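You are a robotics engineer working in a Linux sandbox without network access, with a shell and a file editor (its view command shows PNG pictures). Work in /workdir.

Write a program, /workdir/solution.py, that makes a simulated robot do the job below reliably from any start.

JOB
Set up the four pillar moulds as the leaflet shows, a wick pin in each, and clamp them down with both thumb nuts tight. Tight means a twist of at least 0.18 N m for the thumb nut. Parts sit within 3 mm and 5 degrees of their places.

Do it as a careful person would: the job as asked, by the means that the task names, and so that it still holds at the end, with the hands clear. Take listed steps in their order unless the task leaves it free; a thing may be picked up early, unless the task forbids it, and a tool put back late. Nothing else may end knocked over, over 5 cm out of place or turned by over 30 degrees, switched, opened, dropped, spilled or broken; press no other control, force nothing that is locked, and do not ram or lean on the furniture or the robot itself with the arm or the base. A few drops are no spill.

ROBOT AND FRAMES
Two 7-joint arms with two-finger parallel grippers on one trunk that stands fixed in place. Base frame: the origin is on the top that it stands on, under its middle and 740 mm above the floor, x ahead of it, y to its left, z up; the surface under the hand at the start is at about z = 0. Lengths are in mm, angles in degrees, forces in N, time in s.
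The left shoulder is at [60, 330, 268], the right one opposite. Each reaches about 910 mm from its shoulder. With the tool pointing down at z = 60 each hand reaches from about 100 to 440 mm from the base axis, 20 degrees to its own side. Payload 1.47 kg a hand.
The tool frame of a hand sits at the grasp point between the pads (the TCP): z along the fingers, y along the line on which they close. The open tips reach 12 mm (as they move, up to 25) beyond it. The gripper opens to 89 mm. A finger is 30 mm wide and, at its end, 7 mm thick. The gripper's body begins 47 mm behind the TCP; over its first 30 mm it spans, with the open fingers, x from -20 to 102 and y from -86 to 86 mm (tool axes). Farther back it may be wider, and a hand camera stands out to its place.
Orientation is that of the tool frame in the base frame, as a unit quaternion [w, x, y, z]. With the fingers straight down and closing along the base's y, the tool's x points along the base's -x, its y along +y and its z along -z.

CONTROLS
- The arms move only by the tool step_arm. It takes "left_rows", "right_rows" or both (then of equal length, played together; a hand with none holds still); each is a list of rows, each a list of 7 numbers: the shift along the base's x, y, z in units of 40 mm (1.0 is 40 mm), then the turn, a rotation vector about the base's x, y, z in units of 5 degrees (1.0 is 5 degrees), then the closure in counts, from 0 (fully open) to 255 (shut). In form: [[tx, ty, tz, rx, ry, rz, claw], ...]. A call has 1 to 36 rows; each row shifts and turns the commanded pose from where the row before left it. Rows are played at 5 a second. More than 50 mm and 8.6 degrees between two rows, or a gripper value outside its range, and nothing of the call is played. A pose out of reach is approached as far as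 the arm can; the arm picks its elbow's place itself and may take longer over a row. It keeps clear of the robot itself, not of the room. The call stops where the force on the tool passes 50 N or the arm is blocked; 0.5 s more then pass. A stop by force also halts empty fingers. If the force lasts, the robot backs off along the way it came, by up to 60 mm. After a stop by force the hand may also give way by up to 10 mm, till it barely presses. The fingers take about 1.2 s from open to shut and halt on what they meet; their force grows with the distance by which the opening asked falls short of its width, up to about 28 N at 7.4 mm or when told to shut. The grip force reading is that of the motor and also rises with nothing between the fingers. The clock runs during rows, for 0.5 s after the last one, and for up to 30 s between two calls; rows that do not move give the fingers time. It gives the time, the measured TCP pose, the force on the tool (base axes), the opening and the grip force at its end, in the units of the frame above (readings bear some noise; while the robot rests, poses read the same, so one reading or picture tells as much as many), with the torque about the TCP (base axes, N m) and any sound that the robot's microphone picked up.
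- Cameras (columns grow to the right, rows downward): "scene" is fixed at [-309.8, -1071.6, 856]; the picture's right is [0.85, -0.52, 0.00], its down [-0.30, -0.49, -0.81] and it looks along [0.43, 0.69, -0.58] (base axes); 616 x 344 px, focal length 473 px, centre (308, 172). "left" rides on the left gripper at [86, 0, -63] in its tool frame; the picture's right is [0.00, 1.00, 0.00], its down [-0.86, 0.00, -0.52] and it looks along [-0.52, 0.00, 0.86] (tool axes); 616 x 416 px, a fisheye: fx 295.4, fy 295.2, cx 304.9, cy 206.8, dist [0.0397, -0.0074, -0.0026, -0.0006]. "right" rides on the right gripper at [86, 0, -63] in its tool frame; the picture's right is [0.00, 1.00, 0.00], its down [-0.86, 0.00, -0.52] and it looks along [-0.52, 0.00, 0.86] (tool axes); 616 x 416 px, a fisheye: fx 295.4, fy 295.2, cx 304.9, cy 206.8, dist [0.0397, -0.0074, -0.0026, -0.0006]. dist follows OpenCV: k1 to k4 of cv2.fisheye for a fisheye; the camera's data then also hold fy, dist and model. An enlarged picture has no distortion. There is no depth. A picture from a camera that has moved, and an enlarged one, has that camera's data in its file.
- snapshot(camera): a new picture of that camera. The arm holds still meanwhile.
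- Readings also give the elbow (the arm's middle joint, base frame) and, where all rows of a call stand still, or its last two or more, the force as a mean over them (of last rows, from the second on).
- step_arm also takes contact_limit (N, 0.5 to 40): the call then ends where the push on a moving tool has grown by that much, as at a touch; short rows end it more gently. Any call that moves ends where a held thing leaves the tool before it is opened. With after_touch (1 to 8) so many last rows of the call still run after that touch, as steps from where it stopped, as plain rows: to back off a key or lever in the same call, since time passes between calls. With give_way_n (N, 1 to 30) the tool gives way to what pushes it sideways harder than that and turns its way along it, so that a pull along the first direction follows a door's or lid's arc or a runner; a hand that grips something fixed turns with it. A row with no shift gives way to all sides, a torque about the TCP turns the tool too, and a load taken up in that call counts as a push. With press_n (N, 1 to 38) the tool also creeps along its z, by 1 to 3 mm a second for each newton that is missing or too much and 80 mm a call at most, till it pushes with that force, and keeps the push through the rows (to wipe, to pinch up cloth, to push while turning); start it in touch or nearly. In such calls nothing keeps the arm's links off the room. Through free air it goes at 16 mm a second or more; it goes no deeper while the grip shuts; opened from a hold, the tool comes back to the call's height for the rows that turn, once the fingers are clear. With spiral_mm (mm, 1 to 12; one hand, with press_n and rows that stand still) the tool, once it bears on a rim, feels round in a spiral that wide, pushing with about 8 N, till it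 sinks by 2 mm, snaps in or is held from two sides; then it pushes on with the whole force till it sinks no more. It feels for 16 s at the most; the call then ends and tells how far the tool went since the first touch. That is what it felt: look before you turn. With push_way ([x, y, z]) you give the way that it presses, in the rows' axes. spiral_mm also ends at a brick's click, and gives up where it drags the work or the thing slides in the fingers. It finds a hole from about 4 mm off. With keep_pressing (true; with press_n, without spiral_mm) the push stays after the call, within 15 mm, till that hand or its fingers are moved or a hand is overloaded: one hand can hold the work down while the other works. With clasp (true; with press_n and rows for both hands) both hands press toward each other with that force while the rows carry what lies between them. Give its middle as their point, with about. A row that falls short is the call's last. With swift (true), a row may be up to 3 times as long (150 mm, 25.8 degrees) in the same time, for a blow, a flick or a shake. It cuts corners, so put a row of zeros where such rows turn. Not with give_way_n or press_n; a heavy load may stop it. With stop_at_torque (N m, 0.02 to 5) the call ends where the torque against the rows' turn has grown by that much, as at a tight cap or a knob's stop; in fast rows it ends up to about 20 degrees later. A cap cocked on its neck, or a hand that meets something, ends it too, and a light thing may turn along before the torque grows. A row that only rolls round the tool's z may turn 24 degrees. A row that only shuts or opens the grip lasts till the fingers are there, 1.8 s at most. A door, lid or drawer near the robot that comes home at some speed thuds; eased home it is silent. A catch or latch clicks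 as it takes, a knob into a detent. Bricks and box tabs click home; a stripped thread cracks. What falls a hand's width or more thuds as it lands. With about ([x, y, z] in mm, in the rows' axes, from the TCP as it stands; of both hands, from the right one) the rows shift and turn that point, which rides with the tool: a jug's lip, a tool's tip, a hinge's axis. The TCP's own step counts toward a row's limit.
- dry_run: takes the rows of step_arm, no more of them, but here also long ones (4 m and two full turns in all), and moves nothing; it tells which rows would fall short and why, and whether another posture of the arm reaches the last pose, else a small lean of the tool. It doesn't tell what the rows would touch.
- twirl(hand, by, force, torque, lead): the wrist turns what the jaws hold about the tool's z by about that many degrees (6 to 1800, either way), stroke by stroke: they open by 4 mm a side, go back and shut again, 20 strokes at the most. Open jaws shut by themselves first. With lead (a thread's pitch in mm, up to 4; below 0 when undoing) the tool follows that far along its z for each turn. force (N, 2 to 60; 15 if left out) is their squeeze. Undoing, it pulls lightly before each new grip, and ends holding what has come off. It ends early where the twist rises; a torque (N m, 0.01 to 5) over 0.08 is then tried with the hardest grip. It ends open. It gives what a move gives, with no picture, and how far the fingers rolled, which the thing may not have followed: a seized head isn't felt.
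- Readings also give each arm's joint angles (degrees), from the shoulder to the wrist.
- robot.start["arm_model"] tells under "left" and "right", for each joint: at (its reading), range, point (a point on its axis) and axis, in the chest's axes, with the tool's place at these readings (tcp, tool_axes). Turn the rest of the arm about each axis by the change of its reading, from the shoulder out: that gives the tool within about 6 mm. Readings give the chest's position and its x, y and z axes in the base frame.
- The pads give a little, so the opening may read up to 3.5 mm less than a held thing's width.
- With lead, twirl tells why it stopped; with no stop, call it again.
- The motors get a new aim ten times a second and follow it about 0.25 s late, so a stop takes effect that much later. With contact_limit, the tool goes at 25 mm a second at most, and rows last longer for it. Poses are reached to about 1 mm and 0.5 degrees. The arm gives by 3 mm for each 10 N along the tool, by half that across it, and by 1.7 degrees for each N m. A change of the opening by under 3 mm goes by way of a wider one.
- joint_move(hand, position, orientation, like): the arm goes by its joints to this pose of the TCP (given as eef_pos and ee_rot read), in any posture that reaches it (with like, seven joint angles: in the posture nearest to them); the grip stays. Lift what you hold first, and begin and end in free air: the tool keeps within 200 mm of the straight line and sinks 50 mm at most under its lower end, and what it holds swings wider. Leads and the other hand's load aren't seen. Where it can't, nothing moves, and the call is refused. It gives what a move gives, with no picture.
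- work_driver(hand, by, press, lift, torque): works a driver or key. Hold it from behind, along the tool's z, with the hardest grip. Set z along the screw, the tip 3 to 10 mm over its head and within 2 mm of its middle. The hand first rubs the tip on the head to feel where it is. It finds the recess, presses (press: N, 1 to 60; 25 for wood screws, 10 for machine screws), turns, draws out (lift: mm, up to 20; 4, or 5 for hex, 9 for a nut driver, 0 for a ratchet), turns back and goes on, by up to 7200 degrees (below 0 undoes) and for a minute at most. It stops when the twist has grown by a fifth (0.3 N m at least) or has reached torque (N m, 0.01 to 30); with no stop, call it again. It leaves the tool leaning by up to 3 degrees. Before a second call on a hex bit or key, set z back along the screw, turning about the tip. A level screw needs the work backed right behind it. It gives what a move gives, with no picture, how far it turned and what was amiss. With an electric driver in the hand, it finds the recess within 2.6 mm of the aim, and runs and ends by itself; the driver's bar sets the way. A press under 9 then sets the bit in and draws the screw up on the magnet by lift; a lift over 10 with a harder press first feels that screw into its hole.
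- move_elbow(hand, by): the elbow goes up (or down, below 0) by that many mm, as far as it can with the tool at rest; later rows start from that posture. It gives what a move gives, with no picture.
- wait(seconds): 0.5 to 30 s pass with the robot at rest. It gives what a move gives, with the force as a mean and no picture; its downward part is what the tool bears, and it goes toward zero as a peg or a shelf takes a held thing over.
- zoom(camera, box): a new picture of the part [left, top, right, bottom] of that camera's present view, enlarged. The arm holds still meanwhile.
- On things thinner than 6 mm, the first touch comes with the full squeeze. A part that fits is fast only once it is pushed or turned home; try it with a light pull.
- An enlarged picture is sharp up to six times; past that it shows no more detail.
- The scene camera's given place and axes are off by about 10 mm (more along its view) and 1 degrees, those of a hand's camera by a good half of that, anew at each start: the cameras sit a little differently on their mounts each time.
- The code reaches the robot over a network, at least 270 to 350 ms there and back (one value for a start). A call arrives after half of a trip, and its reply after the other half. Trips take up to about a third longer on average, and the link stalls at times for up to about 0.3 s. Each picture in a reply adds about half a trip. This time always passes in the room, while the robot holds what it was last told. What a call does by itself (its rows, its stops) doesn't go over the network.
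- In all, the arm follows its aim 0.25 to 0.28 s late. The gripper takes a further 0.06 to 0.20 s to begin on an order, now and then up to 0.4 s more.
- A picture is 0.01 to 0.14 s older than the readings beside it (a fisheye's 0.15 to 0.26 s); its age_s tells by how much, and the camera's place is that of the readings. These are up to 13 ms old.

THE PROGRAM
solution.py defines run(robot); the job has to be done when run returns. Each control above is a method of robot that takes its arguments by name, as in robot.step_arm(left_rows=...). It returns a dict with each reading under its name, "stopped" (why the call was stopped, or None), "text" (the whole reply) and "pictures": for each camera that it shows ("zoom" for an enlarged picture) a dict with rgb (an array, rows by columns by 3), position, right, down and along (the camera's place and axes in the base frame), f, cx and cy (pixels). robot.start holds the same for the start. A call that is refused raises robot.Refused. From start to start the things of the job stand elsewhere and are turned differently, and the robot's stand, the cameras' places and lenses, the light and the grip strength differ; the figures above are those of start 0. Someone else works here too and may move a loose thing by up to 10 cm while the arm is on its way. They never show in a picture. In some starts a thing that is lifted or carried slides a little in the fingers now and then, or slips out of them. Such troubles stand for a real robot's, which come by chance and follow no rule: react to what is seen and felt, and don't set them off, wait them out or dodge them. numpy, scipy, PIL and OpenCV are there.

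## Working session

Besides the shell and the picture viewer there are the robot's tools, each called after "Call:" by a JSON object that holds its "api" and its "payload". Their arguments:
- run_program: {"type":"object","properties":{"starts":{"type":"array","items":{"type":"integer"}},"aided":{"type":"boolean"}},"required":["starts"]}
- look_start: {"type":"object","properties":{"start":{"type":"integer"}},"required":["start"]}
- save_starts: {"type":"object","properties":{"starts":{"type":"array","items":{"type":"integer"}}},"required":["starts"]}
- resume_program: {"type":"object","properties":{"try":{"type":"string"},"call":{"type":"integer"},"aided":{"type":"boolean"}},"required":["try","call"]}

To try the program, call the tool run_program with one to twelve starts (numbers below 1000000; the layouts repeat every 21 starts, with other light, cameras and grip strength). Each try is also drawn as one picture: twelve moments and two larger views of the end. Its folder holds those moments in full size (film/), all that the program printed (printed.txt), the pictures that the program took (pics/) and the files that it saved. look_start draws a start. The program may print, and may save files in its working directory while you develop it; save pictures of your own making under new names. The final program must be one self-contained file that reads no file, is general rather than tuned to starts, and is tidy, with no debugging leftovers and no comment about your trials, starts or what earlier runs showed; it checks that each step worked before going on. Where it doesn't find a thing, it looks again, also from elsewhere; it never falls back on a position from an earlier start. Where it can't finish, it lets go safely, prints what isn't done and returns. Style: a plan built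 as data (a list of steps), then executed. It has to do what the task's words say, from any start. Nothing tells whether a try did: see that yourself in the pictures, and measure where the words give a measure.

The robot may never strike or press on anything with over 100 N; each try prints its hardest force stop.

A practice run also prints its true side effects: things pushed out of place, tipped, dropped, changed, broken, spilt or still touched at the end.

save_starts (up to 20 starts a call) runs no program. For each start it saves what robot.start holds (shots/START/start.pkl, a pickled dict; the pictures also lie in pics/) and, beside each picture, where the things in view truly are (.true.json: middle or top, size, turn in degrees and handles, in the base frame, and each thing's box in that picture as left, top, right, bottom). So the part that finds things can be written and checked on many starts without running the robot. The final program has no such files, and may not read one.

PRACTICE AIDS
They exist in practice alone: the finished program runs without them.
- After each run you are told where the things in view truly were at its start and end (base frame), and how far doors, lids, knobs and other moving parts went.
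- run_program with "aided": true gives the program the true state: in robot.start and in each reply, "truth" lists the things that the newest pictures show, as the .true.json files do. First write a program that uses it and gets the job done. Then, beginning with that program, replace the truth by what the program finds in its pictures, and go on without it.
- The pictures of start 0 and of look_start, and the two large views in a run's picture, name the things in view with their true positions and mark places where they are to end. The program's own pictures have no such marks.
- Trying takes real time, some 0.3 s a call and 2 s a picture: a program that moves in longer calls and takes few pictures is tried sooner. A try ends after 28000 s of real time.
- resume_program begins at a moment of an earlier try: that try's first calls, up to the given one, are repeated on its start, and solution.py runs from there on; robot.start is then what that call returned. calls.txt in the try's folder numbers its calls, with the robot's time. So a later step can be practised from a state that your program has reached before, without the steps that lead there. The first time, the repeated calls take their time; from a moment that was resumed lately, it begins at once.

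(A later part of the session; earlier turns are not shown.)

```bash
cd /workdir; cat src/g_scene.py; cat dev/dbg.py
```

```text
# ------------------------------------------------------ room, routes and grasps

TILTS = (0, -10, 10, -20, 20, -30, 30, -40, 40, -50, 50)
STEEPEST = 59.0      # the tilt up to which the hand can set a part down
TIPPING_ROLL = 53.0  # the bar tips off its side at 41 degrees
QUARTER_COST = 100.0 # the cost of a grasp that leaves its part a quarter turn off upright
PLAYS = (7, 3)       # the gap between each open finger and a part, as a rule and in a tight spot
CARRY_Z = 50.0       # a load is carried this high over bare table
INNER_REACH = 230.0  # nearer to its base, an arm cannot point straight down


class Scene:
    """Where everything is."""

    def __init__(self):
        self.parts = []
        self.leaflet = None
        self.clutter = Clutter()

    def carve(self, views):
        """Learn from these views what room is free."""
        self.clutter.carve(views, self.parts, self.leaflet)

    def without(self, parts):
        scene = copy(self)
        scene.parts = [part for part in self.parts if part not in parts]
        return scene

    def of_kind(self, kind):
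        return [part for part in self.parts if part.kind == kind]

    @property
    def plate(self):
        return self.of_kind("plate")[0]

    def floor(self, points):
        """The level of the table or the plate under points."""
        return self.plate.height * (self.plate.blocks()[0].beside(points) < 4)

    def blocks(self, without=()):
        return [block for part in self.parts if part not in without for block in part.blocks()]

    def blocks_near(self, part, at):
        """The blocks of all the other parts but those in the stack at a point."""
        return [block for block in self.blocks([part]) if not block.is_under(at)]

    def relief(self, load):
        """How high things stand on each cell of the clutter's map."""
        cells = self.clutter.map
        leaflet = -clear_of_leaflet(self.leaflet, cells) / np.tan(np.radians(LEAFLET_LEAN))
        tops = [block.top * (block.beside(cells) < 2) for block in self.blocks([load]) + ROBOT_BLOCKS]
        return np.max([self.clutter.solid.sum(axis=0) * self.clutter.LEVEL, np.minimum(leaflet, 300), *tops], axis=0)

    def room(self, points, blocks):
        """The least distance from these points to anything that they could meet, the table left out."""
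        low, high = points.min(axis=0), points.max(axis=0)
        middle, span = (low + high) / 2, np.linalg.norm((high - low)[:2]) / 2
        gaps = [block.distance(points).min() for block in [*blocks, *ROBOT_BLOCKS]
                if block.top > low[2] - 1 and block.beside(middle) < span + 30]
        if self.parts:
            back, along, up = self.leaflet.inverse().apply(points).T
            sine, cosine = np.sin(np.radians(LEAFLET_LEAN)), np.cos(np.radians(LEAFLET_LEAN))
            gaps += [outside(up * sine - back * cosine, np.abs(along) - LEAFLET_HALF, up - LEAFLET_LENGTH * cosine).min() - 3,
                     self.leaflet.at[0] + LEAFLET_DEPTH - high[0], self.clutter.distance(points).min()]
        return float(min([30, *gaps]))


def arm_room(side, points):
    """How far these points of a hand stay outside the margins that the arms keep from their columns."""
    return min((np.hypot(*(points - at)[:, :2].T) - np.where((name != side) & (points[:, 2] > 150), 125, 80)).min()
               for name, at in SHOULDER.items())


def tool_yaw(pose):
    return heading(pose.axes[:, 1]) - 90


def spin(side, pose):
    """The tool's yaw against its arm's direction; the wrist cannot turn through 0."""
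    return (tool_yaw(pose) - heading(pose.at - SHOULDER[side])) % 360


def turned_along(side, start, goal, points, shares):
    """Tool poses at these points, turned by these shares from the start's orientation to the goal's."""
    spins = [spin(side, pose) for pose in (start, goal)]
    leans = [turn_z(-tool_yaw(pose)) @ pose.axes for pose in (start, goal)]
    lean = turn_between(*leans)
    return [Pose(at, turn_z(heading(at - SHOULDER[side]) + np.interp(share, [0, 1], spins)) @ turn(share * lean) @ leans[0])
            for at, share in zip(points, shares)]


def eased_shares(side, start, goal, length, stride):
    """Shares of a way that keep to a stride and to a gentle turn, with half steps at both ends."""
    leans = [turn_z(-tool_yaw(pose)) @ pose.axes for pose in (start, goal)]
    twist = np.diff([spin(side, pose) + heading(pose.at - SHOULDER[side]) for pose in (start, goal)])[0]
    count = int(max(length / stride, np.hypot(twist, np.linalg.norm(turn_between(*leans))) / 7)) + 3
    return np.interp(np.arange(count + 1), [0, 1, count - 1, count], [0, 0.5 / (count - 1), 1 - 0.5 / (count - 1), 1])


def arc(side, start, goal, height, pull):
    """Poses that go up, swing about the arm's base, drawn in by `pull`, and come down."""
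    ends = np.array([(apart(pose.at, SHOULDER[side]), heading(pose.at - SHOULDER[side]), max(pose.at[2], height))
                     for pose in (start, goal)])
    ends[0, 0] += 20 * (ends[0, 0] < 150 and start.at[2] < height - 60)      # rise away from the arm's own column
    outward, around, rise = ends[1] - ends[0]
    length = np.linalg.norm([abs(outward) + 3.2 * abs(pull), np.radians(around) * ends[:, 0].max(), rise])
    shares = eased_shares(side, start, goal, length, 36)
    points = [SHOULDER[side] * [1, 1, 0] + turn_z(direction) @ [radius - pull * np.sin(np.pi * share), 0, z]
              for share, (radius, direction, z) in zip(shares, ends[0] + np.outer(shares, ends[1] - ends[0]))]
    return turned_along(side, start, goal, points, shares) + [goal]


def carrying_costs(scene, side, relief, points, load):
    """For each cell, the harm that a load would do if it fell there; `points` are it and the hand, from the TCP."""
    cells, size = scene.clutter.map, CELL * Clutter.STRIDE
    radii, heights = np.hypot(*points[:, :2].T), points[:, 2] - points[:, 2].min()
    fall = np.full(relief.shape, CARRY_Z)
    for level in (40, 80, 110, 135, 200):
        gaps = ndimage.distance_transform_edt(relief < level, size)
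        for radius in np.arange(0, radii.max(), 12):
            fall = np.maximum(fall, (gaps < radius + 24) * (level + 30 - heights[radii >= radius].min()))
    nearness = np.clip(1 - (ndimage.distance_transform_edt(relief == 0, size) - load.radius) / 50, 0, 1)
    on_plate = scene.plate.blocks()[0].beside(cells) < load.radius + 10
    own, other = (np.linalg.norm((cells - SHOULDER[name])[..., :2], axis=2) for name in (side, OTHER[side]))
    out_of_reach = np.max([0 * own, INNER_REACH - 8 - own, INNER_REACH - other, own - 700, -60 - cells[..., 0]], axis=0)
    return fall / CARRY_Z * (1 + 3 * nearness ** 2 + 2 * on_plate) + out_of_reach / 2


def low_way(scene, side, start, goal, body, load):
    """Poses that carry a load low, slowly and over bare table as far as can be."""
    relief = scene.relief(load)
    cells, costs = scene.clutter.map[::2, ::2], carrying_costs(scene, side, relief, body @ start.axes.T, load)[::2, ::2]
    ends = [np.unravel_index(np.argmin(np.linalg.norm(cells - pose.at, axis=2)), costs.shape) for pose in (start, goal)]
    path = np.vstack([start.at, cells[cheapest_path(costs, *ends)][1:-1], goal.at]) * [1, 1, 0]
    path[1:-1] = ndimage.gaussian_filter1d(path, 2, axis=0, mode="nearest")[1:-1]
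    covered = np.concatenate([[0], np.cumsum(np.linalg.norm(np.diff(path, axis=0), axis=1))])
    shares = eased_shares(side, start, goal, covered[-1], 20)
    along = shares * covered[-1]
    poses = turned_along(side, start, goal, np.column_stack([np.interp(along, covered, row) for row in path.T]), shares)
    ceiling = np.maximum(ndimage.maximum_filter(relief, 7) + 22, CARRY_Z)
    least = np.array([(scene.clutter.under(ceiling, points) - points[:, 2]).max() for points in (pose.apply(body) for pose in poses)])
    least[[0, -1]] = np.maximum(least[[0, -1]], [start.at[2], goal.at[2]])
    heights = (ndimage.maximum_filter1d(least, 3) - 1.2 * np.abs(along[:, None] - along)).max(axis=1)
    return [pose.shifted(UP * z) for pose, z in zip(poses, heights)] + [goal]


def routes(scene, side, start, goal, body, load):
    """Ways from one pose to another on which the hand and its load (`body`) touch nothing, the best first."""
    blocks = scene.blocks([load])
    lowest = STUD_TOP + 12 - min(pose.apply(body)[:, 2].min() - pose.at[2] for pose in (start, goal))
    at_ends = min(12, *(scene.room(pose.apply(body), blocks) - 1 for pose in (start, goal)))
    arcs = ((0, 0), (0, 70), (0, 130), (0, -70), (290, 0), (290, 70), (360, 0), (290, 150), (360, 100), (360, -100), (420, 60))
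    for poses in chain([low_way(scene, side, start, goal, body, load)] if load else [],
                       (arc(side, start, goal, max(height, lowest), pull) for height, pull in arcs)):
        if all(posture(side, pose) for pose in poses[::2]) \
                and all(arm_room(side, pose.apply(body)) > -8 for pose in poses) \
                and all(scene.room(pose.apply(body), blocks) >= at_ends for pose in poses):
            yield poses


def open_width(part, play):
    return min(FULL_OPENING, round(part.width + 2 * play))


def grip_pose(part, frame, tips, tilt):
    """The tool with its pads about a frame's z and their lowest corner at the height `tips` in it."""
    tool = tool_pose(UP * tips, 0, tilt)
    along, (sine, cosine) = tool.axes[:, 2], np.abs(tool.axes[2, ::2])
    ahead = min(part.height / 3, 12) * sine
    if sine and part.kind != "bar":              # a low part is held near that corner
        ahead = max(ahead, 15 * cosine - part.height / 6 * cosine / sine)
    return frame @ tool.shifted(UP * 15 * sine - along * (tip_reach(part.width) + 0.4) + ahead * unit(along * [1, 1, 0]))


def grips(scene, part, tilt, play):
    """Tool poses of about this tilt in which the fingers would hold a part as it now lies."""
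    pose = part.pose
    if part.kind == "bar":
        tips = GRIP_Z["bar"] - part.height / 2 if part.upright else 1.0
        return [grip_pose(part, Pose(part.middle, turn_z(pose.yaw + flip)), tips, tilt) for flip in (0, 180)]
    if part.upright or pose.lean > 160:
        at, tips = (pose.at, GRIP_Z[part.kind]) if part.upright else (part.flipped(pose).at, 2.0)
        return [grip_pose(part, Pose(at, turn_z(yaw)), tips, tilt) for yaw in range(0, 360, 10)]
    ends = [pose, part.flipped(pose)] if part.kind == "tube" else [pose]
    heights = {"pin": (14, 26, 38, 50, 62), "tube": (50, 30)}.get(part.kind, [GRIP_Z[part.kind]])
    pads = np.concatenate([hull for gap in (0, play) for hull in finger_hulls(open_width(part, gap))[:2]])
    poses = []
    for end, facing, roll, tips in product(ends, (1, -1), (0, 20, -20), heights):
        axis, slant = end.axes[:, 2], end.lean - tilt           # the tool's angle to that axis
        if not 0 < slant < (100 if part.kind == "tube" else 125):
            continue
        across = turn(axis * roll) @ unit(np.cross(UP, axis)) * facing
        raised = np.cross(axis, across) * facing                # across the axis too, and away from the table
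        tool = grip_pose(part, Pose(end.at, np.column_stack([np.cross(across, axis), across, axis])), tips, -facing * slant)
        corners = tool.apply(pads)
        depth = -((corners - end.at) @ raised).min()
        least = max((scene.floor(corners) + 1.3 - corners[:, 2]).max(), 0) / raised[2]
        for lift in (least, depth - 6) if depth - least > 10 and play < PLAYS[0] else (least,):
            if depth - lift > (2.5 if part.kind == "pin" else 5.9) and part.distance(end, tool.apply(BODY_POINTS) + raised * lift) > 4:
                poses.append(tool.shifted(raised * lift))
    return poses


def landings(part, hold):
    """Orientations of the tool in which a part, held like this, can be stood on the table, the best first.

    Each comes with the quarter turns by which the part is then still off upright.  A bar held on
    its side is leant past its tipping point, so that it settles on its broad face.
    """
    axis = hold.axes[:, 2]
    if part.kind == "bar" and abs(axis[1]) > 0.7:
        return [(0, turn([roll, 0, 0]) @ POINTING_DOWN) for roll in (-TIPPING_ROLL, TIPPING_ROLL)]
    slant = np.degrees(np.arctan2(axis[0], -axis[2]))
    tilts = slant - np.copysign([0, 90, 180], slant)
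    return [(quarters, turn_y(tilt) @ POINTING_DOWN) for quarters, tilt in enumerate(tilts) if abs(tilt) < STEEPEST]


def setting_down(part, hold, seat):
    """Tool poses that bring a part, held like this, to a seat; it may be turned there as far as it is alike all round."""
    yaws = (0, 180) if part.kind == "bar" else range(0, 360, 10)
    return [Pose(seat.at, turn_z(yaw) @ seat.axes) @ hold.inverse() for yaw in yaws]


def rated(scene, part, side, tools, play, at):
    """Those of the tool poses that have room and reach, each with its cost; the part is at `at` meanwhile."""
    blocks = scene.blocks_near(part, at)
    hands = [hand_points(open_width(part, gap), 5) for gap in (0, play)]
    options = []
    for tool in tools:
        if not 8 < spin(side, tool) < 352:
            continue
        shut, spread = (tool.apply(points) for points in hands)
        margin = min(arm_room(side, spread + UP * rise) for rise in (0, 110))
        room = min(scene.room(points, blocks) for points in (shut, spread)) if margin > -6 and shut[:, 2].min() > 1 else 0
        postures = [posture(side, tool.shifted(UP * rise)) for rise in (0, 160)] if room >= 0.4 * play else [None]
        if all(postures):
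            strain = max(strain for _, strain in postures)
            crowding = max(20 - room, 0) ** 2 / 8 + max(12 - margin, 0) + 0.3 * max(250 - apart(tool.at, SHOULDER[OTHER[side]]), 0)
            hidden = hidden_by(blocks, tool.apply(CAMERA_ON_TOOL.at) + UP * 20, np.array([at + UP * 10]))[0]
            options.append((tool, crowding + 12 * hidden + 0.06 * strain + 0.4 * max(strain - 90, 0)))
    return options


@dataclass
class Grasp:
    part: Part
    side: str
    pick: Pose           # the tool where it takes the part
    drop: Pose           # and where it lets go, if that is settled
    play: int
    cost: float

    def is_like(self, other):
        return self.side == other.side and apart(self.pick.at, other.pick.at) < 20 \
            and np.linalg.norm(turn_between(self.pick.axes, other.pick.axes)) < 25


def grasps(scene, part, seat, tilts, busy):
    """Ways to take a part and, if a seat is given, to bring it there; the best first.  `busy` is the side now at work."""
    found = []
    for play, tilt in product(PLAYS, tilts):
        least = 0.8 * abs(tilt) + 6 * (PLAYS[0] - play)
        if found and min(grasp.cost for grasp in found) < least - 3:
            continue
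        tools = grips(scene, part, tilt, play)
        for side in SIDES:
            picks = rated(scene, part, side, tools, play, part.middle)
            drops = [(None, 0)]
            if picks and seat:
                hold = picks[0][0].inverse() @ Pose(part.pose.at, turn_z(part.pose.yaw if part.kind == "bar" else 0))
                drops = rated(scene, part, side, setting_down(part, hold, seat), 5, seat.at)
            for pick, pick_cost in picks if drops else ():
                costs = [cost + (0.015 * abs(spin(side, drop) - spin(side, pick)) if drop else 0) for drop, cost in drops]
                total = least + pick_cost + min(costs) + 0.8 * max(180 - pick.lean - abs(tilt), 0) + 3 * (side != busy)
                if not part.upright:
                    quarters, axes = landings(part, part.hold_in(pick))[0]
                    total += QUARTER_COST * quarters + 0.3 * (180 - Pose(pick.at, axes).lean)
                found.append(Grasp(part, side, pick, drops[np.argmin(costs)][0], play, total))
    distinct = []
    for grasp in sorted(found, key=lambda grasp: grasp.cost):
        if not any(grasp.is_like(other) for other in distinct):
            distinct.append(grasp)
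    return distinct


def free_spots(scene, part, side):
    """Places on the table where an arm has room all round to put a part down, the best first."""
    spots = MAP[::15, ::15].reshape(-1, 3)
    reach = {name: np.linalg.norm((spots - at)[:, :2], axis=1) for name, at in SHOULDER.items()}
    spots = spots[(spots[:, 0] > 150) & (np.abs(spots[:, 1]) < 450) & (reach[side] > 235) & (reach[OTHER[side]] > 280)]
    blocks = scene.blocks([part]) + ROBOT_BLOCKS
    room = np.min([*(block.beside(spots) for block in blocks), scene.clutter.distance(spots),
                   clear_of_leaflet(scene.leaflet, spots), scene.leaflet.at[0] + 60 - spots[:, 0]], axis=0)
    merit = np.minimum(room, 110) - 0.06 * np.linalg.norm(spots - scene.plate.pose.at, axis=1)
    return [spots[index] for index in np.argsort(-merit) if room[index] > part.radius + 25]


import pickle
np.set_printoptions(precision=2,suppress=True,linewidth=200)
_N=[0]
_C=[0]; _call=Link.call
def _counted(self,control,**k):
    _C[0]+=1; return _call(self,control,**k)
Link.call=_counted
def _P(p): return (p.at,p.axes)
def dump_state(job):
    h=job.hands; sc=job.scene
    pickle.dump(dict(load=h.load and sc.parts.index(h.load),parts=[(p.kind,p.colour,_P(p.pose)) for p in sc.parts],leaflet=_P(sc.leaflet),solid=np.packbits(sc.clutter.solid),shape=sc.clutter.solid.shape,
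        filled={k:sc.parts.index(p) for k,p in job.filled.items()},side=h.arm and h.arm.side,
        arms={s:(a.mount.error,np.mean(a.biases,axis=0),a.claw,{k:v for k,v in a.lens.items() if k!='rgb'}) for s,a in h.arms.items()}),open('s%04d.pkl'%_C[0],'wb'))
def log(*a,view=None,items=(),quiet=False,job=None):
    if quiet: return
    tag=''
    if job: dump_state(job); tag='call %d t=%d'%(_C[0],job.hands.link.readings['time'])
    if view is not None:
        _N[0]+=1; tag='[%03d]'%_N[0]
        im=view.rgb.copy()
        cv2.drawContours(im,cv2.findContours(view.open_pixels,cv2.RETR_LIST,cv2.CHAIN_APPROX_NONE)[0],-1,(0,255,255),1)
        for shape,pose in items:
            P=shape.seen_from(pose.inverse().apply(view.eye.at),np.linalg.norm(view.eye.at-pose.at)<.45*view.focal[0])[0]
            if len(P):
              for u,v in view.project(pose.apply(P)):
                if 0<=u<im.shape[1] and 0<=v<im.shape[0]: cv2.circle(im,(int(round(u)),int(round(v))),1,(255,0,255),-1)
        cv2.putText(im,tag+str(a[0]),(5,20),0,.7,(255,255,0),2)
        cv2.imwrite('o%03d.jpg'%_N[0],im[...,::-1])
        pickle.dump(dict(rgb=cv2.imencode('.jpg',view.rgb,[cv2.IMWRITE_JPEG_QUALITY,98,cv2.IMWRITE_JPEG_SAMPLING_FACTOR,cv2.IMWRITE_JPEG_SAMPLING_FACTOR_444])[1].ravel(),position=view.given.at,right=view.given.axes[:,0],down=view.given.axes[:,1],along=view.given.axes[:,2],f=view.focal[0],fy=view.focal[1],cx=view.centre[0],cy=view.centre[1],dist=view.distortion,model='fisheye' if view.distortion is not None else None,error=view.mount.error,opening=view.opening,poses=[(p.at,p.axes) for _,p in items]),open('v%03d.pkl'%_N[0],'wb'))
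    open('log.txt','a').write(' '.join(str(round(x,2)) if isinstance(x,float) else str(x) for x in (*a,tag))+'\n')
```

```bash
cd /workdir; cat src/f_survey.py; cat dev/fall.py
```

```text
# ------------------------------------------------------------ finding things

HUES = {"red": (2, 12), "yellow": (48, 13), "green": (135, 30), "blue": (224, 14)}     # middle and half width
CELL = 2.0
MAP_X, MAP_Y = np.arange(-120, 781, CELL), np.arange(-720, 721, CELL)
MAP = np.stack(np.broadcast_arrays(MAP_X[None], MAP_Y[:, None], 0.0), -1)
SIGHT = 420.0        # how far to the side a camera still sees well
SURE = 0.55          # the quality of a fit that can be believed


def from_above(view, image, z, stride=1):
    """A view's image drawn onto the level z of the map, and where it is seen well."""
    grid = MAP[::stride, ::stride] + UP * z
    near = np.hypot(*(grid - view.eye.at).T[:2]).T < SIGHT
    pixels = np.full((*near.shape, 2), -9.0)
    pixels[near] = view.project(grid[near])
    return view.sample(image, pixels), view.shows(pixels)


def grey_shares(view):
    """Each pixel's shares of red, green and blue, with the colour cast of the light taken out."""
    rgb = np.float32(view.rgb) + 3
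    shares = rgb / rgb.mean(axis=2, keepdims=True)
    greyish = (np.ptp(shares, axis=2) < 0.35) & (rgb[..., 1] > 70)
    return shares / np.median(shares[greyish], axis=0) if greyish.any() else shares


def tint(view, colour):
    """How clearly each pixel has this colour, from 0 to 1."""
    hue, saturation, _ = cv2.split(cv2.cvtColor(grey_shares(view), cv2.COLOR_RGB2HSV))
    middle, width = HUES[colour]
    return np.clip((saturation - 0.15) / 0.2, 0, 1) * np.clip((width - np.abs(wrap(hue - middle))) / 6 + 1, 0, 1)


def edge_field(views, z, channel):
    """The edges that the views agree on at level z, as complex numbers.

    Their angle is that of the gradient; for the grey channel it is doubled, so that the sign drops out.
    """
    total, count = 0, 0.7
    for view in views:
        value, seen = from_above(view, tint(view, channel) if channel in HUES else np.float32(view.rgb).mean(axis=2), z)
        slope = cv2.Sobel(value, -1, 1, 0) + 1j * cv2.Sobel(value, -1, 0, 1)
        size = np.abs(slope) + 1e-6
        edge = slope / (size + (1.2 if channel in HUES else cv2.blur(value, (9, 9)) / 4 + 10))
        seen = ndimage.binary_erosion(seen)
        total = total + seen * (edge * slope / size if channel == "grey" else edge)
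        count = count + seen
    return total / count


def match(edges, shape, half, yaw, blur):
    """How well a circle (half = radius) or a rectangle (half = two half sides) fits at each cell.

    Of a rectangle's long sides, the one that fits less well counts.
    """
    reach = int((np.linalg.norm(half) + 3 * blur) / CELL) + 2
    local = np.stack(np.meshgrid(*[np.arange(-reach, reach + 1) * CELL] * 2), -1) @ turn_z(yaw)[:2, :2]
    gap = np.linalg.norm(local, axis=2) - half[0] if len(half) == 1 else outside(*(np.abs(local) - half).T).T
    normal = np.gradient(gap, axis=1) + 1j * np.gradient(gap, axis=0)
    normal = normal / (np.abs(normal) + 1e-6)
    weight = np.exp(-0.5 * (gap / blur) ** 2)
    kernel = (normal ** 2 if shape.channel == "grey" else -shape.sign * normal) * weight / weight.sum()
    sides = [kernel * (local[..., 1] * sign > 0) for sign in (-1, 1)] if len(half) == 2 and half[1] < half[0] else [kernel]
    return np.min([sum(cv2.filter2D(np.float32(take(edges)), -1, np.float32(take(side)), borderType=cv2.BORDER_CONSTANT)
                       for take in (np.real, np.imag)) for side in sides], axis=0)


def best_places(edges, shape, half, count, blur=1.6, yaws=(0,)):
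    """The poses on the table at which an outline fits best."""
    score, best_yaw = np.full(edges.shape, -1, np.float32), np.zeros(edges.shape)
    for yaw in yaws:
        fitness = match(edges, shape, np.array(half), yaw, blur)
        best_yaw[fitness > score] = yaw
        score = np.maximum(score, fitness)
    keep_off = np.maximum(np.array(half * 2) * 1.3 if len(half) == 1 else (max(half[0] * 0.15, 30), half[1] * 0.15), 14) / CELL
    places = []
    for _ in range(count):
        row, column = np.unravel_index(np.argmax(score), score.shape)
        places.append(Pose(MAP[row, column], turn_z(best_yaw[row, column])))
        cv2.ellipse(score, ((int(column), int(row)), tuple(2 * keep_off), best_yaw[row, column]), -1, -1)
    return places


def nearest_views(views, pose, count=5):
    """The views that show a place best."""
    at = pose.at[None] + UP * 10
    showing = [view for view in views if view.shows(view.project(at))[0] and apart(view.eye.at, pose.at) < SIGHT]
    return sorted(showing, key=lambda view: np.linalg.norm(view.eye.at - pose.at) / view.focal[0])[:count]


def ways(pose, *names):
    """Freedoms for a fit: shifts along a pose's own axes (x, y, z) and turns about them (X, Y, Z)."""
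    return [np.roll([*pose.axes[:, "xyz".index(name.lower())], 0, 0, 0], 3 * name.isupper()) for name in names]


def turning(axis, point, pose):
    """The freedom of a pose to turn about an axis through a point."""
    return [*np.cross(np.radians(axis), pose.at - point), *axis]


def has_spokes(views, place, colour):
    """Whether the ring at a place is a cap: its three spokes make the brightness swing round it."""
    angle = np.radians(np.arange(0, 360, 5))
    circle = place.at + np.column_stack([np.cos(angle), np.sin(angle), 0 * angle]) * (RING_RADIUS[colour] + 0.5) / 2 + UP * 14
    swings = []
    for view in nearest_views(views, place, 3):
        level = np.log(view.sample(view.rgb, view.project(circle)) + 15.0)
        swings.append(np.abs(np.exp(3j * np.outer([1, 2], angle)) @ level).sum(axis=0).max() / len(angle))
    return np.median(swings or [0]) > 0.11


def is_black(views, place):
    """Whether the thing at a place is without colour, as a nut is."""
    points = place.at + np.array([[8, 0, 18], [-8, 0, 18], [0, 8, 18], [0, -8, 18]])
    colours = [view.sample(view.rgb, view.project(points)).mean(axis=0) for view in nearest_views(views, place, 3)]
    return bool(colours) and np.median([np.ptp(rgb) / (rgb.max() + 25) for rgb in colours]) < 0.24


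def has_its_colour(part, pose, views):
    """Whether a foot's or a cap's colour shows where it would be at this pose."""
    insides = [view.blank(np.ones_like(view.open_pixels), part.hulls(), pose, 0) == 0 for view in views]
    return any(tint(view, part.colour)[inside].sum() > 0.25 * inside.sum() for view, inside in zip(views, insides))


def round_places(part, views, free, floor=0.0):
    """Places on a floor where a round part may stand."""
    level, radius, count = {"tube": (90, part.radius - 1.3, 4), "pin": (3, DISC_RADIUS, 24),
                            "nut": (14, NUT_RADIUS, 10)}.get(part.kind, (14, part.radius, 3))
    places = best_places(edge_field(views, floor + level, part.shape.channel) * free, part.shape, (radius,), count)
    return [place.shifted(UP * floor) for place in places if part.kind != "nut" or is_black(views, place)]


def guesses(part, views, free):
    """Poses that a part may stand in, on the cells that are `free`, with the freedoms and spans to try them by."""
    shape = part.shape
    if part.kind == "plate":
        places = best_places(edge_field(views, 14, "light") * free, shape, PLATE_HALF, 4, 3, range(0, 180, 3))
        return [(place @ Pose(0 * UP, turn_z(flip)), ways(place, *"xyZ"), [14, 5, 2]) for place in places for flip in (0, 180)]
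    if part.kind == "bar":
        places = best_places(edge_field(views, 22, "grey") * free, shape, BAR_HALF, 5, 2.5, range(0, 180, 2))
        return [(part.centred(place.shifted(UP * (rest + 7)), turn([roll, 0, 0])), ways(place, *"xyZzY"), [12, 5, 1.5, 0, 0])
                for place in places for rest in (0, 7, 14) for roll in (0, 90)]
    places = round_places(part, views, free)
    if part.kind in RINGS:
        places = [fit(shape, place, nearest_views(views, place), FLAT, [10, 10]).pose for place in places]
        places = [place for place in places if has_spokes(views, place, part.colour) == (part.kind == "cap")]
    return [(place, FLAT, [6, 6]) for place in places]


def falls(part, views, free, floor):
    """Like `guesses`, for a round part that may have fallen onto a floor."""
    found = [(place, FLAT, [6, 6]) for place in round_places(part, views, free, floor)[:8]]
    if part.kind in ("pin", "tube"):
        level, lean, flips = (floor + 6, 96, (0, 180)) if part.kind == "pin" else (floor + part.radius, 90, (0,))
        for look in (Shape(), Shape("light", 1), Shape("light", -1)):       # any edges, or a bright or a dark stripe
            edges = edge_field(views, level, look.channel) * free
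            found += [(part.centred(place.shifted(UP * level), turn_z(flip) @ turn_y(lean)), ways(place, *"xyZz"), [16, 4, 4, 4])
                      for place in best_places(edges, look, (part.height / 2, part.radius), 4, 2, range(0, 180, 5)) for flip in flips]
    return found


def likely_poses(part, views, others, free):
    """Where a part may have got to, clear of the `others`; the likeliest first."""
    plate = next(other for other in others if other.kind == "plate")
    views = [view.without([other for other in others if other is not plate]) for view in views]
    on_plate = plate.blocks()[0].beside(MAP)
    if part.kind == "bar":
        tries = guesses(part, views, free)
    else:
        near_plate = free & (np.abs(on_plate) > 5) & (on_plate < part.height / 2)
        tries = falls(part, views, free & (on_plate > 5), 0) + falls(part, views, near_plate, plate.height)
        if part.kind == "pin":       # it may bridge other parts
            tries += falls(part, views, free, plate.height + 8)
    fits = [fit(part.shape, pose, nearest_views(views, pose), freedoms, spans) for pose, freedoms, spans in tries]
    poses = []
    for found in sorted(fits, key=lambda found: -found.quality * found.share):
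        log("likely", part, part.middle_at(found.pose), found.pose.lean, found.quality, found.share, quiet=len(poses) > 3)
        if found.quality > 0.2 and all(apart(part.middle_at(found.pose), part.middle_at(pose)) > 25 for pose in poses):
            poses.append(found.pose)
    return poses


def lie_of(part, views, blocks):
    """The fit of a part in close views of about its place, whichever way up it lies."""
    level = Pose(part.middle * [1, 1, 0], turn_z(part.pose.yaw))
    if part.kind == "bar":
        poses = [part.centred(level.shifted(UP * z), turn([roll, pitch, 0]))
                 for roll in (0, 90) for z, pitch in ((7, 0), (21, 0), (15, 3), (15, -3))]
        return max((fit(part.shape, pose, views, ways(level, *"xyzZYX"), [5, 4, 4, 0, 0, 0], blocks)
                    for pose in [part.pose, *poses]), key=lambda found: found.quality)

    def attempt(pose, shift, swing):
        turns = [turning(axis, part.middle_at(pose), pose) for axis in pose.axes.T[:2]]
        return fit(part.shape, pose, views, [*FLAT, SHIFT_Z, *turns], [shift] * 3 + [swing] * 2, blocks, guesses=2)

    def merit(found):       # the underside has fewer edges, and so fits more easily
        sunk = part.outline(found.pose)[:, 2].min() < -3
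        return found.quality * min(found.share / 0.8, 1) - 0.12 * (found.pose.lean > 60 and not slender) - sunk

    slender = part.kind in ("pin", "tube")
    fits = [attempt(part.pose, 7, 0)]
    if merit(fits[0]) < 0.8:
        ends = [part.pose] if slender and part.upright else [part.pose, part.flipped(part.pose)]
        poses = ends[1:] + [end.shifted(UP * 16) for end in ends]
        if not slender:
            edge = level.shifted(UP * (part.outline(part.pose)[:, 2].min() + part.radius))
            poses += [part.centred(edge, turn_z(yaw) @ turn_y(90)) for yaw in range(0, 360, 30)]
        elif not part.upright:       # it may lean on something
            level_axis = unit(np.cross(UP, part.pose.axes[:, 2]))
            poses += [part.centred(Pose(part.middle + UP * abs(pitch) * 0.8), turn(level_axis * pitch) @ end.axes)
                      for end in ends[:1 + (part.kind == "pin")] for pitch in (-32, -16, 16, 32)]
        fits += [attempt(pose, 10, 0) for pose in poses]
        fits += [attempt(found.pose, 5, 14) for found in sorted(fits, key=merit)[-3:]]
    return max(fits, key=merit)


def locate(parts, views, others=(), free=True):
    """Find these parts in the views, clear of the `others`; returns those that were not found."""
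    blocks = [block for other in others for block in other.blocks()]
    free = free & np.all([block.beside(MAP) > 2 for block in blocks] + [np.ones(MAP.shape[:2], bool)], axis=0)
    fits = []
    for name, part in {str(part): part for part in parts}.items():
        for pose, freedoms, spans in guesses(part, views, free):
            fits.append((name, fit(part.shape, pose, nearest_views(views, pose), freedoms, spans, blocks)))
    missing, taken = list(parts), list(others)
    for name, found in sorted(fits, key=lambda item: -item[1].quality):
        part = next((part for part in missing if str(part) == name), None)
        if part and found.quality > SURE - 0.1 * (part.kind in RINGS) and not any(other.overlaps(found.pose) for other in taken):
            part.pose = found.pose
            log("found", part, found.pose.at, found.pose.lean, found.quality)
            missing.remove(part)
            taken.append(part)
    return missing


def learn_mounts(mounts, views, rings, passes):
    """Calibrate the cameras on coloured parts; each pass has a span to search and the least quality that counts."""
    for span, least in passes:
        sightings = []
        for part in rings:
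            fits = [fit(part.shape, part.pose, [view], FLAT, [span, span])
                    for view in nearest_views(views, part.pose, len(views))]
            sightings.append((part, [found.scans[0] for found in fits if found.quality > least
                                     and found.scans[0].share > 0.8 and found.scans[0].scale < 1.9]))
        calibrate(mounts, [(part, scans) for part, scans in sightings if len(scans) > 1])
    for view in views:
        view.open_pixels = view.mask_hand()


def rough_rings(views):
    """Places of the feet and caps, as far as they show before the cameras are calibrated."""
    return [Part("cap" if has_spokes(views, place, colour) else "foot", colour, place) for colour in COLOURS
            for place in best_places(edge_field(views, 12, colour), shape_of("cap", colour), (RING_RADIUS[colour],), 2, 4)]


def find_leaflet(views):
    """The pose of the middle of the leaflet's lower edge: the one on which most of its outline is found."""
    edges = edge_field(views, 0, "grey") * (MAP[..., 0] > 250) * (np.abs(MAP[..., 1]) < 330)
    lines = best_places(edges, LEAFLET_SHAPE, (0.1, LEAFLET_HALF), 16, 2, range(-20, 21, 2))
    places = [line @ Pose([0, along, 0]) for line in lines for along in (-100, -50, 0, 50, 100)]
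    fits = [fit(LEAFLET_SHAPE, place, nearest_views(views, place, 6), ways(place, *"xyZ"), [4, 30, 1]) for place in places]
    return max(fits, key=lambda found: found.quality ** 2 * found.points).pose


def clear_of_leaflet(leaflet, points):
    """How far places on the table are from the leaflet's stand and the wall behind it."""
    back, along, _ = np.moveaxis(leaflet.inverse().apply(points), -1, 0)
    return np.minimum(outside(-back, np.abs(along) - LEAFLET_HALF), leaflet.at[0] + LEAFLET_DEPTH - points[..., 0])


def bare_table(view, shaded):
    """The pixels that show nothing but table: its colour, and no edge but for soft shadows where it is `shaded`."""
    level = cv2.GaussianBlur(np.log(np.float32(view.rgb) + 25), (0, 0), 1.0)
    slope = np.hypot(cv2.Sobel(level, -1, 1, 0), cv2.Sobel(level, -1, 0, 1)).max(axis=2)
    colourful = np.ptp(cv2.blur(grey_shares(view), (3, 3)), axis=2) > 0.3
    smooth = view.open_pixels * ((slope < np.where(shaded, 0.5, 0.2)) & ~colourful)
    smooth = cv2.morphologyEx(smooth, cv2.MORPH_OPEN, np.ones((3, 3)))
    _, labels, stats, _ = cv2.connectedComponentsWithStats(smooth, connectivity=4)
    return np.uint8(smooth & (stats[:, cv2.CC_STAT_AREA] > 6000)[labels])


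class Clutter:
    """The room that other things may take up: all that no camera has seen past onto the bare table."""

    STRIDE, LEVEL, LEVELS = 2, 12.0, 26

    def __init__(self):
        self.map = MAP[::self.STRIDE, ::self.STRIDE]
        self.ground = (self.map[..., 0] > 0) & np.all([block.beside(self.map) > 22 for block in ROBOT_BLOCKS], axis=0)
        self.counts = np.zeros((self.LEVELS, 3, *self.ground.shape), np.int16)
        self.solid = self.distances = None

    def carve(self, views, parts, leaflet):
        """Count how often each cell is seen against something unknown, the bare table and something known."""
        for view in views:
            rest = view.blank(np.ones_like(view.open_pixels), [LEAFLET_SHAPE.samples[:, 0]], leaflet, 4)
            lit = np.ones_like(rest)
            for part in parts:
                view.blank(rest, part.hulls(), part.pose, 5)
                view.blank(lit, [hull * [1, 1, 0] for hull in part.hulls()], part.pose, 30)
            picture = np.uint8(np.where(rest, bare_table(view, lit == 0), 2))
            for level, counts in enumerate(self.counts):
                image, shown = from_above(view, picture, level * self.LEVEL, self.STRIDE)
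                counts += shown & (image == np.arange(3)[:, None, None])
        self.forget([])

    def forget(self, blocks):
        """Clear the cells on which these blocks stand."""
        for block in blocks:
            self.ground &= block.beside(self.map) > 8
        blocked, bare, known = self.counts.transpose(1, 0, 2, 3)
        solid = (bare < np.clip((bare + blocked) / 3, 1, 2)) & ((blocked > 0) | (known == 0))
        solid[0] = ndimage.binary_opening(solid[0] & self.ground, np.ones((3, 3)))
        self.solid = np.pad(np.logical_and.accumulate(solid), ((0, 3), (0, 0), (0, 0)))
        self.distances = ndimage.distance_transform_edt(~self.solid, (self.LEVEL, *[CELL * self.STRIDE] * 2))

    def under(self, values, points):
        """The values that a map like its own has under these points."""
        cells = (points - self.map[0, 0]) / (CELL * self.STRIDE)
        return ndimage.map_coordinates(values, cells.T[1::-1], order=0, mode="nearest")

    def distance(self, points):
        cells = (points - self.map[0, 0]) / [CELL * self.STRIDE, CELL * self.STRIDE, self.LEVEL]
        return ndimage.map_coordinates(self.distances, np.moveaxis(cells, -1, 0)[::-1], order=1, mode="nearest")


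exec(open('/workdir/dev/lib.py').read())
import re
ims=[]
for s in sys.argv[2:]:
    run='021_start'+s; f=sorted(glob.glob(f'/workdir/runs/{run}/s0*.pkl'))
    sc0,S0=load_state(run,int(f[0][-8:-4])); sc,S=load_state(run,int(f[-1][-8:-4]))
    L=open(f'/workdir/runs/{run}/log.txt').read().split('\n'); last=max(i for i,l in enumerate(L) if l.startswith('STEP'))
    num=lambda l:int(l.split('[')[-1].split(']')[0])
    wide=[getv(run,num(l))[0] for l in L[last:] if l.startswith('station')]
    drops=[]
    for i,l in enumerate(L):
        if l.startswith('dropped'):
            spot=np.array([float(x) for x in re.findall(r'\[(.*?)\]',l)[0].split()])
            part=min(sc.parts,key=lambda p:apart(p.pose.at,spot)+1000*(not l.startswith('dropped '+str(p))))
            close=[]
            for m in L[i+1:]:
                if m.startswith('fallen'): close.append(getv(run,num(m))[0])
                elif m.startswith(('dropped','STEP','==')): break
            drops.append((part,spot,close,'True' in l))
    others=[p for p in sc.parts if p not in [d[0] for d in drops]]
    free=(clear_of_leaflet(sc.leaflet,MAP)>14)&(sc.clutter.distance(MAP.reshape(-1,3)).reshape(MAP.shape[:2])>2)
    for part,spot,close,flip in drops:
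        t=time.time(); poses=likely_poses(part,wide,others,free); t1=time.time()-t
        out=[];best=None
        for k,pose in enumerate(poses[:4]):
            part.pose=pose; V=[v for v in close if v.shows(v.project(part.middle[None]))[0]]
            if len(V)>=2:
                t=time.time(); r=lie_of(part,V,[b for p in others for b in p.blocks()]); out.append(f'#{k} {part.middle_at(r.pose).round()} lean {r.pose.lean:.0f} q {r.quality:.2f} sh {r.share:.2f} {time.time()-t:.0f}s')
                if best is None or r.quality>best[0].quality: best=(r,V[0])
            else: out.append(f'#{k} ({part.middle[:2].round()} {pose.lean:.0f})')
        print(s,part,'flip'*flip,spot[:2].round(),f'{t1:.0f}s',*out,sep=' | ',flush=True)
        v=best[1] if best else close[0] if close else wide[0]
        im=cv2.resize(overlay(v,[(part.shape,best[0].pose)] if best else []),(308,308)); cv2.putText(im,f'{s} {part}',(5,20),0,.6,(255,255,0),2); ims.append(im)
save(ims,6,sys.argv[1])
```

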